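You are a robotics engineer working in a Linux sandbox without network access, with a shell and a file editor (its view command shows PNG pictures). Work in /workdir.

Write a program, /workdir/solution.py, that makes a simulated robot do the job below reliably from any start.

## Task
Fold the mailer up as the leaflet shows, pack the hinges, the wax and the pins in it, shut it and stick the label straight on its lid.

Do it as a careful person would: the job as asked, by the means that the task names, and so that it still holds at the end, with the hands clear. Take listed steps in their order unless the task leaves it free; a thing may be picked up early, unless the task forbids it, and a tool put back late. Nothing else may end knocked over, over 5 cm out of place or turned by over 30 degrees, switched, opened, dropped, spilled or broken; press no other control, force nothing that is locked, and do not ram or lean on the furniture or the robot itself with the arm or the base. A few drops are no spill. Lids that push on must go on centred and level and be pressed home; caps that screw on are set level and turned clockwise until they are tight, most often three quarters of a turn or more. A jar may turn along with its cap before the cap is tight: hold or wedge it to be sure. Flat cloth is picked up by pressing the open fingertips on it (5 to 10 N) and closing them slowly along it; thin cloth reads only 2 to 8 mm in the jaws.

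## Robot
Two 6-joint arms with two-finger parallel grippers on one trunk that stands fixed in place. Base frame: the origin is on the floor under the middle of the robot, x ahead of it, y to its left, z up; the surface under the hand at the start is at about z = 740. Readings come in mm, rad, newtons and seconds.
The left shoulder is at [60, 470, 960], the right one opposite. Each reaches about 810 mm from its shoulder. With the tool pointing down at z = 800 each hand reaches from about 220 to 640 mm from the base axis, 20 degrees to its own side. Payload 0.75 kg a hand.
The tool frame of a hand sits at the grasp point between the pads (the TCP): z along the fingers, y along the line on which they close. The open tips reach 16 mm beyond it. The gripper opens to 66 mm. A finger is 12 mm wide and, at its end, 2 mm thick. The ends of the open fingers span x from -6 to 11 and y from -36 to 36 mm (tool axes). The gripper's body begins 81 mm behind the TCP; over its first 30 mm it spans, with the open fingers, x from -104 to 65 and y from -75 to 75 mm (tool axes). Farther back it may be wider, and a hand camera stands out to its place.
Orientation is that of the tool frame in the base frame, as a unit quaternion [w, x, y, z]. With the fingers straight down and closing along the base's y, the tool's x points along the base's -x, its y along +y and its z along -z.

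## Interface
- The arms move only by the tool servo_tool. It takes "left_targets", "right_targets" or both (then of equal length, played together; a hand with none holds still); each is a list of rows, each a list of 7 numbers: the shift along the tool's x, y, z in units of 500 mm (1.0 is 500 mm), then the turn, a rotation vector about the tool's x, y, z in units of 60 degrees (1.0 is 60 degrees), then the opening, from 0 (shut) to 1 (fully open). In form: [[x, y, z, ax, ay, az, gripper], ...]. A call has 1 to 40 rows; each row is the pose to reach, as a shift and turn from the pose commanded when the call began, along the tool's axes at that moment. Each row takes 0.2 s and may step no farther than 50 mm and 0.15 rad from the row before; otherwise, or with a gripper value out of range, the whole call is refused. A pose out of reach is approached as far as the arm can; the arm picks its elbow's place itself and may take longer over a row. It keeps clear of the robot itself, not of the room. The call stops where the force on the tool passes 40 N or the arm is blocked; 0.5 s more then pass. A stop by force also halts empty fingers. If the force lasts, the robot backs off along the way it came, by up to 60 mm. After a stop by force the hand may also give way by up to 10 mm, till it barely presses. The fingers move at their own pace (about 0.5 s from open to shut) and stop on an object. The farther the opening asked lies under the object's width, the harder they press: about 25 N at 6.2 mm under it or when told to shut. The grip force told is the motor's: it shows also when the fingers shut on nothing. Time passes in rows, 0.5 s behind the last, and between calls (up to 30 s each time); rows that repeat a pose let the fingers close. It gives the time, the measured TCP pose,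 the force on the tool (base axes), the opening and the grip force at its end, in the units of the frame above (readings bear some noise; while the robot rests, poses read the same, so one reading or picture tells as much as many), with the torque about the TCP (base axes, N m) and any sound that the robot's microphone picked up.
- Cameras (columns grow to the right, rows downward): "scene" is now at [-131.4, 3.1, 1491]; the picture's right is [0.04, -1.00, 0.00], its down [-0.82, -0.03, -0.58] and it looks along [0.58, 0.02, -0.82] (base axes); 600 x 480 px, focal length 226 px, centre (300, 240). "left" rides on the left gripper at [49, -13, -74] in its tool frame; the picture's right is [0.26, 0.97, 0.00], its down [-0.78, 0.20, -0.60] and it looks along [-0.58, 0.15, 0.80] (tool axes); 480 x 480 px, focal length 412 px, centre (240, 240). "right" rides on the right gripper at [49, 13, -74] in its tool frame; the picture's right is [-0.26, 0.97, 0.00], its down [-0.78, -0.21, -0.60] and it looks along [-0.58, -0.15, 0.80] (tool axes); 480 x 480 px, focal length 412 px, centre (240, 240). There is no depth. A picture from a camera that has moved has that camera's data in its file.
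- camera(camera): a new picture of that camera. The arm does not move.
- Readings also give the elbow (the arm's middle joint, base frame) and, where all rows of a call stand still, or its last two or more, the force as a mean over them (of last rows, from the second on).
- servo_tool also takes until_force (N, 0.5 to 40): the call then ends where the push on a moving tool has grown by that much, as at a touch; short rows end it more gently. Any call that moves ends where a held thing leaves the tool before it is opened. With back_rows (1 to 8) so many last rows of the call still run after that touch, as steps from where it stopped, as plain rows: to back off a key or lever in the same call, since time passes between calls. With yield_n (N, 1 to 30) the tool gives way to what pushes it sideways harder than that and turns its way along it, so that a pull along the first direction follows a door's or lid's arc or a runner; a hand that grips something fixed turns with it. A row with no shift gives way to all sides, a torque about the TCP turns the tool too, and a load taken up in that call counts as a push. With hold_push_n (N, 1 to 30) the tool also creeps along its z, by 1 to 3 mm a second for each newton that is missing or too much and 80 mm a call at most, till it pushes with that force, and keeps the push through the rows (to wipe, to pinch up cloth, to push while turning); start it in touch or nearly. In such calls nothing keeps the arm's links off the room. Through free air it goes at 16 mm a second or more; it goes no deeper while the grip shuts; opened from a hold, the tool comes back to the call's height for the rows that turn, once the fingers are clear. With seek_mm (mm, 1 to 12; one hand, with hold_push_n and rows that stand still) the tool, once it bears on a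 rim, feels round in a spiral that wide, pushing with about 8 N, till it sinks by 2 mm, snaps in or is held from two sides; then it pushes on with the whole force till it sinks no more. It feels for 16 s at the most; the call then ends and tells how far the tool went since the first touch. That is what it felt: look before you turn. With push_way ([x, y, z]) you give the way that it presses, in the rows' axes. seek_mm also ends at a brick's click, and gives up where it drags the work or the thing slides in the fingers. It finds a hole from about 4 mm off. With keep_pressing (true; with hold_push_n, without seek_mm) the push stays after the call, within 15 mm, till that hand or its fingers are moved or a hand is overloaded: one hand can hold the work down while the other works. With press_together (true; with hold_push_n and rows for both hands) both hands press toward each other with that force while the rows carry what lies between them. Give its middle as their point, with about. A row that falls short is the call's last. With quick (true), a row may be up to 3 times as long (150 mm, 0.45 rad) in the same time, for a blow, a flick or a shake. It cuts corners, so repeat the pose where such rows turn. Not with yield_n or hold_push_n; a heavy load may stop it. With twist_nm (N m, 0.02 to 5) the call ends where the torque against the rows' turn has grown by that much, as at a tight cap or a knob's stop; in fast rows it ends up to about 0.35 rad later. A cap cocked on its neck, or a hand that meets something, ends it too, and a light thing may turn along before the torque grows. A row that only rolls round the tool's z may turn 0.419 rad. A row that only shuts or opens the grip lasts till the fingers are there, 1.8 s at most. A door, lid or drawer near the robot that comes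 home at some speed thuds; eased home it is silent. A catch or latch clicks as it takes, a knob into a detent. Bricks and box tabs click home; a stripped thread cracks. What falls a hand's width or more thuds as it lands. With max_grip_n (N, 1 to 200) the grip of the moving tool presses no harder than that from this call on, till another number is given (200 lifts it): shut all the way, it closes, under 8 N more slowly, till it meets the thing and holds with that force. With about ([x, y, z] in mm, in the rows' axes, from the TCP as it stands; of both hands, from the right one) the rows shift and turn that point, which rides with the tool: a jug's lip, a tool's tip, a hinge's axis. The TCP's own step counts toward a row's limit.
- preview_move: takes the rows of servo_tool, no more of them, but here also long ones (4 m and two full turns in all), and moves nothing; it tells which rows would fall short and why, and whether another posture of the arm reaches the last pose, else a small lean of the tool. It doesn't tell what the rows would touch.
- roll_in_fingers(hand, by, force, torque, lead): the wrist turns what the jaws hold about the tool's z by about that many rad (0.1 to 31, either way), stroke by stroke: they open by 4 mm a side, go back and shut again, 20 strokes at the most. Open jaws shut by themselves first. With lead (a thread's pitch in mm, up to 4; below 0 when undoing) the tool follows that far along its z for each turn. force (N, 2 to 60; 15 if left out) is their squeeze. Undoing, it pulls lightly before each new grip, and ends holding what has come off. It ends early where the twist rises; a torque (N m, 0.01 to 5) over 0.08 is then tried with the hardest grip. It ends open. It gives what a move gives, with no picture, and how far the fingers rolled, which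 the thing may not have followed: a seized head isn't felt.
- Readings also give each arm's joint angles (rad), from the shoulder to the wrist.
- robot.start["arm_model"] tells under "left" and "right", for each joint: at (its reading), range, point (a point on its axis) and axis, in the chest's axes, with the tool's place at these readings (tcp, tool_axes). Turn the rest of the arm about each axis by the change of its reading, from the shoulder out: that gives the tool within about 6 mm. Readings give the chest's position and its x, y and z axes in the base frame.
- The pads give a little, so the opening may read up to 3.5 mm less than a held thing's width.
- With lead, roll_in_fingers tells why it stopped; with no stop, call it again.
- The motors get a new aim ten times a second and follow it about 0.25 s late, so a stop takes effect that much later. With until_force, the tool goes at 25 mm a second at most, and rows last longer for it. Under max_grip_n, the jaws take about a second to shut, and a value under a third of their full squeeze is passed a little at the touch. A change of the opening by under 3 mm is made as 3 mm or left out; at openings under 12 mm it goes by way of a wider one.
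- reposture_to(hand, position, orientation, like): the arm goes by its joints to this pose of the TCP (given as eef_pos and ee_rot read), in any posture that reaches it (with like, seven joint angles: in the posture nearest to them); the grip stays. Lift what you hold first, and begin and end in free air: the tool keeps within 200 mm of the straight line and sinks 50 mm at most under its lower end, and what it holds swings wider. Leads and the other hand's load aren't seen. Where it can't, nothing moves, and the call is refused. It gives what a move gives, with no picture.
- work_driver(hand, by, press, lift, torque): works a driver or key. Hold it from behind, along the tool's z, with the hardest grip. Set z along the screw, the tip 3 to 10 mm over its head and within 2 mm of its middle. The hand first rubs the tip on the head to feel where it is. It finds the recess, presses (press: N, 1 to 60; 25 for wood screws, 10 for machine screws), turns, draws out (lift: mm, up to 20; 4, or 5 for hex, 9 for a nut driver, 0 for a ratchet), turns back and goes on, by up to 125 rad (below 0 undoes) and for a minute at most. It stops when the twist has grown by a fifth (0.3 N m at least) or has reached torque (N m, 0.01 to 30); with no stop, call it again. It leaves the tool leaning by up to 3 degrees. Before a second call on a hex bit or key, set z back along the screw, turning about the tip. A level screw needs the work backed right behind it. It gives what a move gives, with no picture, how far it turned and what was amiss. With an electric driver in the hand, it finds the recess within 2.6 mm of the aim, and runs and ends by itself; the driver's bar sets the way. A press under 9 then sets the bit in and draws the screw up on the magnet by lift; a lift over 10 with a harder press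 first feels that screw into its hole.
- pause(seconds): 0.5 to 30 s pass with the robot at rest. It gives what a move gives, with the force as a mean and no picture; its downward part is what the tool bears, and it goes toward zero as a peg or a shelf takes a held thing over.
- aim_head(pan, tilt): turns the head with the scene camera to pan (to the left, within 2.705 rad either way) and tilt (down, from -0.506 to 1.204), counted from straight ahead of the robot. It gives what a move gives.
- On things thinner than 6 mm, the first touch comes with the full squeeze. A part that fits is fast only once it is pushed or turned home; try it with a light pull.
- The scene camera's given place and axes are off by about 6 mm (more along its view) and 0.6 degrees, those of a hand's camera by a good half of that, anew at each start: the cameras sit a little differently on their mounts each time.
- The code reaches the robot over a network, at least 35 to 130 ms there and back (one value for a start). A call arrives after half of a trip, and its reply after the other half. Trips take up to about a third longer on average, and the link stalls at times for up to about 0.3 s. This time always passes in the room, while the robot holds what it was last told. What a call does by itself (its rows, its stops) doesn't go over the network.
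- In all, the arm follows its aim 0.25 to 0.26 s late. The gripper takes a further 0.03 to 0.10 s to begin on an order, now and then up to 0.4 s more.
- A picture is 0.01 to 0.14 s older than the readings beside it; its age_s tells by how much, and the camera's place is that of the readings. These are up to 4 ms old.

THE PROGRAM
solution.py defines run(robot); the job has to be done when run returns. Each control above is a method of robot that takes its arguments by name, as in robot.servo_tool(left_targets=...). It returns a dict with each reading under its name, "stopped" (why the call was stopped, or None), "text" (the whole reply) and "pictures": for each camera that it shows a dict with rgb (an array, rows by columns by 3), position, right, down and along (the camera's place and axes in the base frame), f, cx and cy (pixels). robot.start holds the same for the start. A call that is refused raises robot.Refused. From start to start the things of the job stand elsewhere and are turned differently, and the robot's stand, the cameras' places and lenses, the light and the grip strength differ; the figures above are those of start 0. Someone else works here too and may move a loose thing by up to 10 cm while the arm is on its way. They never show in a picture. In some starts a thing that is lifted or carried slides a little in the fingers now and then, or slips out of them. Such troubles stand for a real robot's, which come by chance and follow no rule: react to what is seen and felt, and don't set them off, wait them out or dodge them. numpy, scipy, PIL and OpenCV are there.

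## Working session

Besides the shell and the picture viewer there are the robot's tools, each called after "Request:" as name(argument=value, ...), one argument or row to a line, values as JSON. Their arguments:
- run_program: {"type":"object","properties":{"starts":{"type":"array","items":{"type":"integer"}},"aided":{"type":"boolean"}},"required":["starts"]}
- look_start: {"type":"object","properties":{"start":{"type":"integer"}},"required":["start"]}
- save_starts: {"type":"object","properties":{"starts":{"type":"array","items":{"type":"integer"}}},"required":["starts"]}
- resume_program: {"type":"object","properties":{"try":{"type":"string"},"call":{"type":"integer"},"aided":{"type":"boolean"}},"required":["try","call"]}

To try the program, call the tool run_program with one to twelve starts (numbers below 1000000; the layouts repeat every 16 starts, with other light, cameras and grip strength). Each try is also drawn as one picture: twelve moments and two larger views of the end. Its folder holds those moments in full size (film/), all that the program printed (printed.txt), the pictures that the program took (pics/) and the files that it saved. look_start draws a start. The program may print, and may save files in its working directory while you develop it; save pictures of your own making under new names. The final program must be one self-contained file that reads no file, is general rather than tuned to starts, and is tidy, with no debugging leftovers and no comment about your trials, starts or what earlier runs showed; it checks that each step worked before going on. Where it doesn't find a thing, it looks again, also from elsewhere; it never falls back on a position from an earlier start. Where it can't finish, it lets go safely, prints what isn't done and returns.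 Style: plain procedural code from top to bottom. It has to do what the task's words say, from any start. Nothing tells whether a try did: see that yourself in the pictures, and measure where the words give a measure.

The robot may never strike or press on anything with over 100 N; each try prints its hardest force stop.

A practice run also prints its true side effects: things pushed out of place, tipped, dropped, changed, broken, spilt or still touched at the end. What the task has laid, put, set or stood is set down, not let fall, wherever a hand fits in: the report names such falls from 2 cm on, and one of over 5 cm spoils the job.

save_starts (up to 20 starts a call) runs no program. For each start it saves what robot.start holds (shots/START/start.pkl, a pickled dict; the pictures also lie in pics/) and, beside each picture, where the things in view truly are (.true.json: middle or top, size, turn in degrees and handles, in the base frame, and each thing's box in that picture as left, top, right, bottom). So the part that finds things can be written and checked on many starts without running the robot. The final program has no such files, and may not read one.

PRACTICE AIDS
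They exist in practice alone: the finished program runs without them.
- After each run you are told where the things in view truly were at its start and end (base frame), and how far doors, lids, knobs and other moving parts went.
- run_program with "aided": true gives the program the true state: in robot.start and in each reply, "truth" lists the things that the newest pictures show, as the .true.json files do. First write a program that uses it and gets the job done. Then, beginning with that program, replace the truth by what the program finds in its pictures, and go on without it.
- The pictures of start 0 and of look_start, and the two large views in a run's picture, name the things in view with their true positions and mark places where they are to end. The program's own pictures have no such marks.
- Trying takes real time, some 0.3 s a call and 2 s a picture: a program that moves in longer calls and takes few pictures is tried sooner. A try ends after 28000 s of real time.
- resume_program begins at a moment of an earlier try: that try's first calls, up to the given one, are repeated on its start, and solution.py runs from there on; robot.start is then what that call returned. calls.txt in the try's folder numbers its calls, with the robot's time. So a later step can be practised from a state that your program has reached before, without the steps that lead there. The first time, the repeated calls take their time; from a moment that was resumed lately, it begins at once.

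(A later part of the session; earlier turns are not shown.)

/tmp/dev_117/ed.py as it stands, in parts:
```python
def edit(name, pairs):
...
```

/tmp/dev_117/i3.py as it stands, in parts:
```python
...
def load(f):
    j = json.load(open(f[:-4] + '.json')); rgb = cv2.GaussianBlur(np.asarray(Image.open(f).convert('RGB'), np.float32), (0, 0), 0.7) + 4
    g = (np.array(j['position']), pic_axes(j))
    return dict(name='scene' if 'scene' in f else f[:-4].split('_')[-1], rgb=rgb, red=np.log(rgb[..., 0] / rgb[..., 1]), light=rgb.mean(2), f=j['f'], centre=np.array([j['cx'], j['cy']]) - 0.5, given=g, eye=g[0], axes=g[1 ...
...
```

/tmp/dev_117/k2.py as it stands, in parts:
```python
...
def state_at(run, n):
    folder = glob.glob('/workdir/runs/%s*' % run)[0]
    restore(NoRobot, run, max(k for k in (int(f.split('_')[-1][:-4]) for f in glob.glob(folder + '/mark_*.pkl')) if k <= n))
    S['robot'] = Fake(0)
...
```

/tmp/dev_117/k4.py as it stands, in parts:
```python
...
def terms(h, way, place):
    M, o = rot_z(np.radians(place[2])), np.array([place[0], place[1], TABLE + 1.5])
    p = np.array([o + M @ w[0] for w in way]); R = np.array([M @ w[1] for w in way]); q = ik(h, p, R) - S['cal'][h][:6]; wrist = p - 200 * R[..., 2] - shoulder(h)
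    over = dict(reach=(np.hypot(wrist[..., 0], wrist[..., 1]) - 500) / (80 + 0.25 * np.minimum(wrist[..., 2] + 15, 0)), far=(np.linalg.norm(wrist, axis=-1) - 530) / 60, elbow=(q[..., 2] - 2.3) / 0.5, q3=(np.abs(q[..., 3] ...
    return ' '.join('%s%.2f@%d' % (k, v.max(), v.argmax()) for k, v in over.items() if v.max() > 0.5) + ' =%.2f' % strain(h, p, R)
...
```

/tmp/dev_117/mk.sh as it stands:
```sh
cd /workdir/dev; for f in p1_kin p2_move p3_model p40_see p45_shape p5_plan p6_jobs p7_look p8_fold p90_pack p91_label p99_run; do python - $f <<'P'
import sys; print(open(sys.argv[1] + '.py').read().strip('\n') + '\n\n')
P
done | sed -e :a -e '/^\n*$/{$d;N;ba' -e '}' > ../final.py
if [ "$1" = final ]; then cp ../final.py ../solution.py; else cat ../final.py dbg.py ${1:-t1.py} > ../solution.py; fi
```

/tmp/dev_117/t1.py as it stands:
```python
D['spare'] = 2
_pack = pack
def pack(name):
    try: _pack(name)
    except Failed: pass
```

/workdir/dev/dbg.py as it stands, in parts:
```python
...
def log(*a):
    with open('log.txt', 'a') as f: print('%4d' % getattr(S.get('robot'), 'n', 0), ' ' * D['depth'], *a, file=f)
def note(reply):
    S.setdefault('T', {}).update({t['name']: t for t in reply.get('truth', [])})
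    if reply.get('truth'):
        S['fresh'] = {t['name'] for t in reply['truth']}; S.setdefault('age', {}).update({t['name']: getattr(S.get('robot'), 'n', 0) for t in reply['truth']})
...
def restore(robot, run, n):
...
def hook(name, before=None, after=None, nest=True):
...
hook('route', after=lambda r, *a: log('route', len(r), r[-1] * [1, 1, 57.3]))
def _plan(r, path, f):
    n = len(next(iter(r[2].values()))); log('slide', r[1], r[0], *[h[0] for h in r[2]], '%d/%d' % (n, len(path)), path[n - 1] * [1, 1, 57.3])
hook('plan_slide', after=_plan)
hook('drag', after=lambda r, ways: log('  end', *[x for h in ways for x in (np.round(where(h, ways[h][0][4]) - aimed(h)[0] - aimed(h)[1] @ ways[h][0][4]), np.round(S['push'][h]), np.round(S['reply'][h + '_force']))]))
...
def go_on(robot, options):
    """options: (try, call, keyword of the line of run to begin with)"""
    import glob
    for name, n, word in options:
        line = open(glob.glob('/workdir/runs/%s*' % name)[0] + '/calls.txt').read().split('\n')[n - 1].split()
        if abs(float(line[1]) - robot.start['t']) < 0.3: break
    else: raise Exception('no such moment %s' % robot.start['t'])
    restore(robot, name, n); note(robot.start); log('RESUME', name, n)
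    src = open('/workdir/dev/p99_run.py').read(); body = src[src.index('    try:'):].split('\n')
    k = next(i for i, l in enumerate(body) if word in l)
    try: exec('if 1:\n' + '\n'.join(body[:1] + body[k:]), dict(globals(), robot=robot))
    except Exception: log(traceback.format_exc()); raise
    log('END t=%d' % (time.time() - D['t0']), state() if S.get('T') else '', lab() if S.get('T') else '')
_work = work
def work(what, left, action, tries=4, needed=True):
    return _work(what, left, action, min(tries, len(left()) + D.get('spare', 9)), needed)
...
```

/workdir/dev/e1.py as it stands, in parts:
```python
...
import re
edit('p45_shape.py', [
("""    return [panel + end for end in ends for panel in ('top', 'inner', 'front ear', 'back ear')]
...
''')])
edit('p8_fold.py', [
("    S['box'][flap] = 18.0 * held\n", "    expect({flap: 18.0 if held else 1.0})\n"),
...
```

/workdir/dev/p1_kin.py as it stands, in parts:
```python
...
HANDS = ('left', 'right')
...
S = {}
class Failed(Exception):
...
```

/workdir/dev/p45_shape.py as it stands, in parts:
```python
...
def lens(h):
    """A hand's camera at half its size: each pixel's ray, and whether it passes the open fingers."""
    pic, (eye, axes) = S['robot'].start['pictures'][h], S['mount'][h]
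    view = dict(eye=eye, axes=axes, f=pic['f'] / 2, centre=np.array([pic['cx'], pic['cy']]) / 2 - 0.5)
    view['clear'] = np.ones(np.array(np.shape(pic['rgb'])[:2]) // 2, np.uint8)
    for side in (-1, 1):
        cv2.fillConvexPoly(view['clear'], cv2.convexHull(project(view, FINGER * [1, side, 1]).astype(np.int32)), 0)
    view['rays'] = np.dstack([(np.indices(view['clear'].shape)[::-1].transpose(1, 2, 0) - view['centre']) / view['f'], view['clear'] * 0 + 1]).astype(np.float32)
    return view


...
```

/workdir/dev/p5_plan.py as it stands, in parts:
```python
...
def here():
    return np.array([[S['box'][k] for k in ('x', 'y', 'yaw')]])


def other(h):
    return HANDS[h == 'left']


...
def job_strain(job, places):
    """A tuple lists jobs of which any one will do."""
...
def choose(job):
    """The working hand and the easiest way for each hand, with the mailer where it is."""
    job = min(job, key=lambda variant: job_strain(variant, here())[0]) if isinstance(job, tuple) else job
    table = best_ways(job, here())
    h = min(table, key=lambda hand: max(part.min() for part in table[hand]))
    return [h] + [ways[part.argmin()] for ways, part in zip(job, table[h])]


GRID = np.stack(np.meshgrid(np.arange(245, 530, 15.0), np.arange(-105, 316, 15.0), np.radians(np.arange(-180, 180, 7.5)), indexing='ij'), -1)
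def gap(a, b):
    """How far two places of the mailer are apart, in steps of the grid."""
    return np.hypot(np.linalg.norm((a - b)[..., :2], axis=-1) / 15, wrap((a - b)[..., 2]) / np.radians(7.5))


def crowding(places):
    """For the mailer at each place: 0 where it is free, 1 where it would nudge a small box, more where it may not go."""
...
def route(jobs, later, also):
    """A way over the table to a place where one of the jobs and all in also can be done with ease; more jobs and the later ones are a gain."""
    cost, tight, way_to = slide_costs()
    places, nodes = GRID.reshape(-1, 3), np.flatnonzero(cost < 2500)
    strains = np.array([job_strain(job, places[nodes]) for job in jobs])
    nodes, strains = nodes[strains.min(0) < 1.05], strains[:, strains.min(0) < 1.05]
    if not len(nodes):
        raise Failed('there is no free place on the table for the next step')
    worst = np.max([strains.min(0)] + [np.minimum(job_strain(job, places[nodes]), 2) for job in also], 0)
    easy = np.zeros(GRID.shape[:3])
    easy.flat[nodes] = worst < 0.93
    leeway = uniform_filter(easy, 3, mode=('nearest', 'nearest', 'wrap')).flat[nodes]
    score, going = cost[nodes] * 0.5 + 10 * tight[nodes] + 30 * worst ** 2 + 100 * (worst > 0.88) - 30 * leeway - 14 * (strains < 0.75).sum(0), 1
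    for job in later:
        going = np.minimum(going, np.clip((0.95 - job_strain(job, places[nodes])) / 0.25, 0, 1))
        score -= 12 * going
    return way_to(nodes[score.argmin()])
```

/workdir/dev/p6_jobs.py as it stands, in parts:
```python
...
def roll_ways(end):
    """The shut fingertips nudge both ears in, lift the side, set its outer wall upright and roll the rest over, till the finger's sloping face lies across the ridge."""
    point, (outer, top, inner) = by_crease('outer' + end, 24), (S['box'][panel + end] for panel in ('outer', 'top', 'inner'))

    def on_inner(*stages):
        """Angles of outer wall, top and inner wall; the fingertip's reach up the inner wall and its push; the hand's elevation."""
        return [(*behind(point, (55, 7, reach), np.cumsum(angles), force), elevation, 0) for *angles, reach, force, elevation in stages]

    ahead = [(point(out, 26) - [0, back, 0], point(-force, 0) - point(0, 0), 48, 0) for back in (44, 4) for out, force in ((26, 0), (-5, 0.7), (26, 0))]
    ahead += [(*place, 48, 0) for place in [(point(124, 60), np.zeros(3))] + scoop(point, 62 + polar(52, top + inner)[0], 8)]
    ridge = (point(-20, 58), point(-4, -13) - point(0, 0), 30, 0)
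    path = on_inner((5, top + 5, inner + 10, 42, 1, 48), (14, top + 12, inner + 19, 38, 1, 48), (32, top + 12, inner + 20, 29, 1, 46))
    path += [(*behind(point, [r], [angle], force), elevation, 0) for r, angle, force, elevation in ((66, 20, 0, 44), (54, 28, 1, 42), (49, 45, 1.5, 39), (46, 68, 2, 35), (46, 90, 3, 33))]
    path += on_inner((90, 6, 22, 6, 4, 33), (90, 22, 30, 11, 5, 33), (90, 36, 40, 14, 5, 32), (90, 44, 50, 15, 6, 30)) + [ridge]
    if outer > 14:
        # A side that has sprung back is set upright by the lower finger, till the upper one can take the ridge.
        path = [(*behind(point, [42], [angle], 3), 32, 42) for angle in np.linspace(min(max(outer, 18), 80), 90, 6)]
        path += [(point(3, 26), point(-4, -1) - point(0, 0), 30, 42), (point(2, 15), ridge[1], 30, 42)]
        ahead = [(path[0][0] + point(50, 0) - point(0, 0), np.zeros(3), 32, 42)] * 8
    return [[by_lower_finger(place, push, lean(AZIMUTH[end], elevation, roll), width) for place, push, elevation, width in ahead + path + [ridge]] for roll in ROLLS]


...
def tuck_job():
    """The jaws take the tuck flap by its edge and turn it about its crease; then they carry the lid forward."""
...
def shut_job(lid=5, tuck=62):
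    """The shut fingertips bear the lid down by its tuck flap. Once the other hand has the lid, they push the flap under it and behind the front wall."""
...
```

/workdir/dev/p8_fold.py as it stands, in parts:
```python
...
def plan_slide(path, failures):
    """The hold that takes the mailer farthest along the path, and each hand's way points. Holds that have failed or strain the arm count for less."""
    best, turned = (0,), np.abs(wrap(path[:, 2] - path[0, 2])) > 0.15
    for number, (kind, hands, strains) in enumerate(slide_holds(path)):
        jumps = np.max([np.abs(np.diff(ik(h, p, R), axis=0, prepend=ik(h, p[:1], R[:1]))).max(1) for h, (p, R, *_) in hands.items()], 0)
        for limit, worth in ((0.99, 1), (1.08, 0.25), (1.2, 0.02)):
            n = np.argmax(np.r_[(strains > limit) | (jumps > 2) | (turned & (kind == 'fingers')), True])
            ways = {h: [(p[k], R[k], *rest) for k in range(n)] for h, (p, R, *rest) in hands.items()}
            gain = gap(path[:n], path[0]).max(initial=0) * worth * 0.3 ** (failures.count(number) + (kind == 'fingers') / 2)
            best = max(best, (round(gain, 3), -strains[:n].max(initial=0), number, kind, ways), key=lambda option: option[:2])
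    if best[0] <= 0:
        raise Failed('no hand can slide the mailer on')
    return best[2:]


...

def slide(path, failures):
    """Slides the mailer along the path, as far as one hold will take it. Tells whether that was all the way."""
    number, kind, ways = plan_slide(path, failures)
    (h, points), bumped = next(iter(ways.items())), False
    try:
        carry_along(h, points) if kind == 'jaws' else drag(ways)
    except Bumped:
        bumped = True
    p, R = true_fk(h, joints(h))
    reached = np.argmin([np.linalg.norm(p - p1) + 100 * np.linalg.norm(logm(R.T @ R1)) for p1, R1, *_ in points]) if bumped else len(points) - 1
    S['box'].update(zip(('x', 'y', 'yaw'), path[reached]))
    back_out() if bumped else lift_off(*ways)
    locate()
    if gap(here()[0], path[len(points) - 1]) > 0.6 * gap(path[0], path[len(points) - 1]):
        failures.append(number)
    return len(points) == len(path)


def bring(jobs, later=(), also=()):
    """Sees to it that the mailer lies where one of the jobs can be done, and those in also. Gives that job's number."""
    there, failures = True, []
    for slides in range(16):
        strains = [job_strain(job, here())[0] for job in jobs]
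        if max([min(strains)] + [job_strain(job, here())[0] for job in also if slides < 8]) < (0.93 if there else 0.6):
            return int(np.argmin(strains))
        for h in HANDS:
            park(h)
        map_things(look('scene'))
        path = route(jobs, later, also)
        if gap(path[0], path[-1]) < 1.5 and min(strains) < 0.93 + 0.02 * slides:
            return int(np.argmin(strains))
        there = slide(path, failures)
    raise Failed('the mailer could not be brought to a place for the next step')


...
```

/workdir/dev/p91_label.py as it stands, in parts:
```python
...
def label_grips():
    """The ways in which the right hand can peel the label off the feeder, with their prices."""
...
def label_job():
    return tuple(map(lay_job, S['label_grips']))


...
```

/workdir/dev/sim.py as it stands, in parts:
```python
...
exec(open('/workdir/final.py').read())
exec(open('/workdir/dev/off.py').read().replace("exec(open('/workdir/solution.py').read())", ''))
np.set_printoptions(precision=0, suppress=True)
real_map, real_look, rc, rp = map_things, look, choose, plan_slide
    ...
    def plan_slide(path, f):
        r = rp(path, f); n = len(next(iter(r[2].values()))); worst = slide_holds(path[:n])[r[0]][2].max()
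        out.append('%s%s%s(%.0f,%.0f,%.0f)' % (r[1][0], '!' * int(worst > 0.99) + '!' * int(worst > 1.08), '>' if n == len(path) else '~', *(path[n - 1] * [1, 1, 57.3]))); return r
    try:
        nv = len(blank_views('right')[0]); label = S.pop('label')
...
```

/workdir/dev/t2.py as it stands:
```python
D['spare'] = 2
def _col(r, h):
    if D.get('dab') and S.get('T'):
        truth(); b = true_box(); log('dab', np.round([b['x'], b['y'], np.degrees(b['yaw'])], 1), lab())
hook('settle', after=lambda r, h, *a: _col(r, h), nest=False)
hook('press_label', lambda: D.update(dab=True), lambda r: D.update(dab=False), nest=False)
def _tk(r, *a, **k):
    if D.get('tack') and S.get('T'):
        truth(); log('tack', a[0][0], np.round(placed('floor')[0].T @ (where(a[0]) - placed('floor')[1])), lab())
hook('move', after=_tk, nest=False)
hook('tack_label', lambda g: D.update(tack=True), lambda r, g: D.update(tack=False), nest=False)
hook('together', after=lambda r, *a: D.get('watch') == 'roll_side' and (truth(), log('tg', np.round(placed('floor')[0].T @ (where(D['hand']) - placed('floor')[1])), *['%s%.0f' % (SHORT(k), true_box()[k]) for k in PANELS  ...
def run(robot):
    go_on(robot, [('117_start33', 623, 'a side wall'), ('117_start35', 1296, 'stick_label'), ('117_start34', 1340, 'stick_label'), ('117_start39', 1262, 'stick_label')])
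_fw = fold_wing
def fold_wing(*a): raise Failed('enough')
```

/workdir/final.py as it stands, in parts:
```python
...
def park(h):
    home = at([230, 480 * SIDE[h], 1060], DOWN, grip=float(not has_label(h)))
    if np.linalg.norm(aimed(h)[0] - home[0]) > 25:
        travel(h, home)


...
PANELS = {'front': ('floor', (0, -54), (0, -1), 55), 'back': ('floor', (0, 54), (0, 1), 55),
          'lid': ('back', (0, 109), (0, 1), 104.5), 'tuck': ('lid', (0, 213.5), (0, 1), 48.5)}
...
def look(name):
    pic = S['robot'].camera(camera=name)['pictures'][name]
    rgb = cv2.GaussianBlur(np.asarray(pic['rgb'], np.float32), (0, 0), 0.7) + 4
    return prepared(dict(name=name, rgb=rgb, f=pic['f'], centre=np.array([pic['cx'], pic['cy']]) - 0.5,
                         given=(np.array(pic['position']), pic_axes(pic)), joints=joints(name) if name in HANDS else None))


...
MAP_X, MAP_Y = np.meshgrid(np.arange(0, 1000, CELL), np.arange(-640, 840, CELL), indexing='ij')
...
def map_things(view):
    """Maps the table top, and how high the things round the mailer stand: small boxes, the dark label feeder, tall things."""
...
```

```bash
cd /workdir/dev; cat > /tmp/e7.py <<'E'
import sys; sys.path.insert(0, '/workdir/dev')
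from ed import edit
edit('p45_shape.py', [("    pic, (eye, axes) = S['robot'].start['pictures'][h], S['mount'][h]", "    pic, (eye, axes) = S['robot'].start['pictures'][h], S['mount'][h]")])
edit('dbg.py', [("    restore(robot, name, n); note(robot.start)", "    robot.start['pictures'] = dict(pickle.load(open('/workdir/shots/0/start.pkl', 'rb'))['pictures'], **robot.start.get('pictures', {}))\n    restore(robot, name, n); note(robot.start)"),
("def _plan(r, path, f):\n", "def _plan(r, path, f):\n    if not r: return log('no hold')\n")])
edit('p6_jobs.py', [("(46, 90, 3, 33))]", "(46, 88, 2, 33))]"), ("(90, 6, 22, 6, 4, 33), (90, 22, 30, 11, 5, 33), (90, 36, 40, 14, 5, 32), (90, 44, 50, 15, 6, 30)", "(90, 6, 22, 9, 2.5, 33), (90, 22, 30, 13, 3, 33), (90, 36, 40, 15, 4, 32), (90, 44, 50, 15, 5, 30)")])
edit('p5_plan.py', [("        raise Failed('there is no free place on the table for the next step')", "        return here()"), ("strains.min(0) < 1.05], strains[:, strains.min(0) < 1.05]", "strains.min(0) < 1.08], strains[:, strains.min(0) < 1.08]")])
edit('p8_fold.py', [("""    if best[0] <= 0:
        raise Failed('no hand can slide the mailer on')
    return best[2:]""", "    return best[2:] if best[0] > 0 else None"),
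("def slide(path, failures):", "def slide(path, hold, failures):"), ("    number, kind, ways = plan_slide(path, failures)\n", "    number, kind, ways = hold\n"),
(("    for slides in range(16):", "def work("), '''    for slides in range(17):
        strains = [job_strain(job, here())[0] for job in jobs]
        if slides == 16 or max([min(strains)] + [job_strain(job, here())[0] for job in also if slides < 8]) < (0.93 if there else 0.6):
            break
        for h in HANDS:
            park(h)
        map_things(look('scene'))
        path = route(jobs, later, also)
        hold = (gap(path[0], path[-1]) > 1.5 or min(strains) > 0.93 + 0.02 * slides) and len(path) > 1 and plan_slide(path, failures)
        if not hold:
            break
        there = slide(path, hold, failures)
    if min(strains) > 1.2:
        raise Failed('the mailer cannot be brought to a place for the next step')
    return int(np.argmin(strains))


''')])
edit('sim.py', [("r = rp(path, f); n =", "r = rp(path, f)\n        if not r: out.append('NOHOLD'); return r\n        n =")])
E
python /tmp/e7.py; cd ..; sh dev/mk.sh; cat > dev/q4.py <<'E'
exec(open('/workdir/dev/k4.py').read().split("if __name__ == '__main__':\n  state_at('117_start36', 760); job")[0])
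state_at('117_start40', 250); S['label_grips'] = label_grips()
print('table x from', [MAP_X[:, 0][S['table'][:, int((y + 640) / 4)] > 0].min() for y in (-200, 0, 200, 400)], len(S['label_grips']))
S['box'].update({k: 90. for k in PANELS}, lid=-33., tuck=20.)
P = GRID.reshape(-1, 3); c = np.concatenate([crowding(r.reshape(-1, 3)) for r in GRID]); P = P[c < 100]
s = np.array([job_strain(j, P) for j in (tuck_job(), shut_job(), label_job())]); w = s.max(0)
for k in np.argsort(w)[:12]: print(P[k] * [1, 1, 57.3], s[:, k])
for place in ((350, 45, -45), (455, 0, -45)):
    S['box'].update(x=place[0], y=place[1], yaw=np.radians(place[2]))
    h, a, b = choose(shut_job(3, 58)); print(place, h, terms(h, a, place), '|', terms(other(h), b, place))
E
python dev/q4.py
```

```text
table x from [np.float64(332.0), np.float64(332.0), np.float64(332.0), np.float64(336.0)] 8
[425.    30.   -75.01] [0.76 0.9  0.79]
[425.    15.   -75.01] [0.83 0.94 0.92]
[440.   15.  -67.5] [0.62 0.99 0.9 ]
[455.  -60.   22.5] [0.79 1.   0.85]
[410.    30.   -82.51] [0.96 1.01 0.81]
[410.    45.   -82.51] [1.01 0.96 0.69]
[440.    0.  -67.5] [0.72 0.86 1.02]
[455. -30. -45.] [0.86 0.72 1.02]
[440.    30.   -75.01] [0.92 1.04 0.94]
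[425.     0.   -75.01] [0.95 1.04 1.04]
[425.    45.   -75.01] [0.81 1.05 0.67]
[455.  -30.   22.5] [1.06 0.67 0.89]
by right 0.87
(350, 45, -45) right reach0.73@0 far0.87@0 q4lo0.54@5 =0.87 |  =0.20
by right 1.13
(455, 0, -45) right reach0.94@0 far1.13@0 q4lo0.78@5 q50.81@0 =1.13 | q4lo0.64@5 =0.64
```

```bash
cd /workdir; python - <<'E'
t2 = open('dev/t2.py').read()
t1 = open('dev/t1.py').read() + t2[t2.index('def _col'):t2.index("hook('together'")]
open('dev/t1.py', 'w').write(t1)
E
sh dev/mk.sh; (timeout 500 python dev/sim.py 8 24 > /tmp/s_a.txt 2>&1 &); timeout 500 python dev/sim.py 0 15 | cut -c1-600; sleep 15; cut -c1-700 /tmp/s_a.txt; python -m pyflakes final.py 2>&1 | head
```

```text
0 32s 13 (345,48,-8) p>(410,-15,23) pinL4 bacL4 j~(380,75,-83) p~(380,75,-120) pinL4 j>(365,60,-150) froL3 j>(320,0,-90) pinR7 pinL8 earL6 j~(395,15,60) earL3 j>(395,30,83) earL5 j~(380,-30,-120) j>(380,-45,-105) earL5 squR0 rolL9 j>(380,-105,90) rolL5 j>(365,-30,-128) winR6 j>(365,60,-60) winL4 pack j>(380,15,-45) tucL4 tucR7 preR1 lab7 preR6
15 41s 27 (346,159,-76) p~(335,120,-135) p~(335,120,-143) p~(365,90,-173) v421 p~(365,120,158) p>(365,75,150) pinR3 p~(410,75,98) p~(365,15,23) p~(365,15,0) f>(365,30,0) bacL4 j~(365,45,-53) j~(365,45,-60) p~(365,60,-113) pinL5 j>(365,60,-143) froL3 j>(410,60,-75) pinL6 j~(395,-30,158) j>(410,45,120) pinL4 j>(395,60,68) earL6 j~(365,-30,173) j>(350,75,-90) earL4 j>(350,60,-113) earL3 j>(365,165,-83) earR8 j>(395,210,83) squL0 rolR9 j>(350,225,-90) rolR9 j>(365,-15,-128) winR6 j>(335,-30,-180) winR3 pack j~(365,15,60) j>(380,30,53) tucR4 tucR3 preR1 lab3 preL5
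8 34s 22 (457,205,-54) p~(455,120,-30) f~(470,90,-30) p~(470,30,8) p>(470,-15,30) v270 pinL5 p~(455,45,-15) p>(455,45,-23) bacL7 j~(455,135,-68) p>(455,195,-113) pinL3 p>(470,15,-150) froL3 j>(515,135,135) pinL3 j~(515,120,-68) j>(515,120,-53) pinL5 j>(410,30,-90) earL5 earL6 j~(455,30,-8) j>(425,-15,83) earL2 earL6 j>(395,-105,90) squR0 rolL6 j>(410,-105,-90) rolL5 j~(455,15,-158) j>(470,30,158) winR7 j>(470,75,135) winR9 j>(455,225,113) pack j>(455,0,-45) tucL4 tucR11 preR3 NOHOLD lab12 preR8
24 42s 25 (455,124,-69) p~(455,120,-30) p!~(470,30,8) p>(470,-15,30) v304 pinL5 p~(455,45,-15) bacL8 j~(455,150,-68) p>(455,195,-113) pinL4 p>(470,15,-150) froL3 j>(515,135,135) pinL3 j~(515,120,-68) j>(515,120,-53) pinL4 j>(410,30,-90) earL4 earL4 j~(455,30,-8) j>(425,-15,83) earL2 j>(410,15,83) earL6 j>(395,-105,90) squR0 rolL5 j>(410,-105,-90) rolL5 j~(455,15,-165) j>(470,30,158) winR6 j>(470,75,135) j>(470,75,135) winR8 j>(455,225,113) pack j>(455,0,-45) j>(455,-15,-53) tucL5 tucR9 preR2 f~(410,0,-53) f!>(485,120,-53) lab7 preL6
python3.13: No module named pyflakes
```

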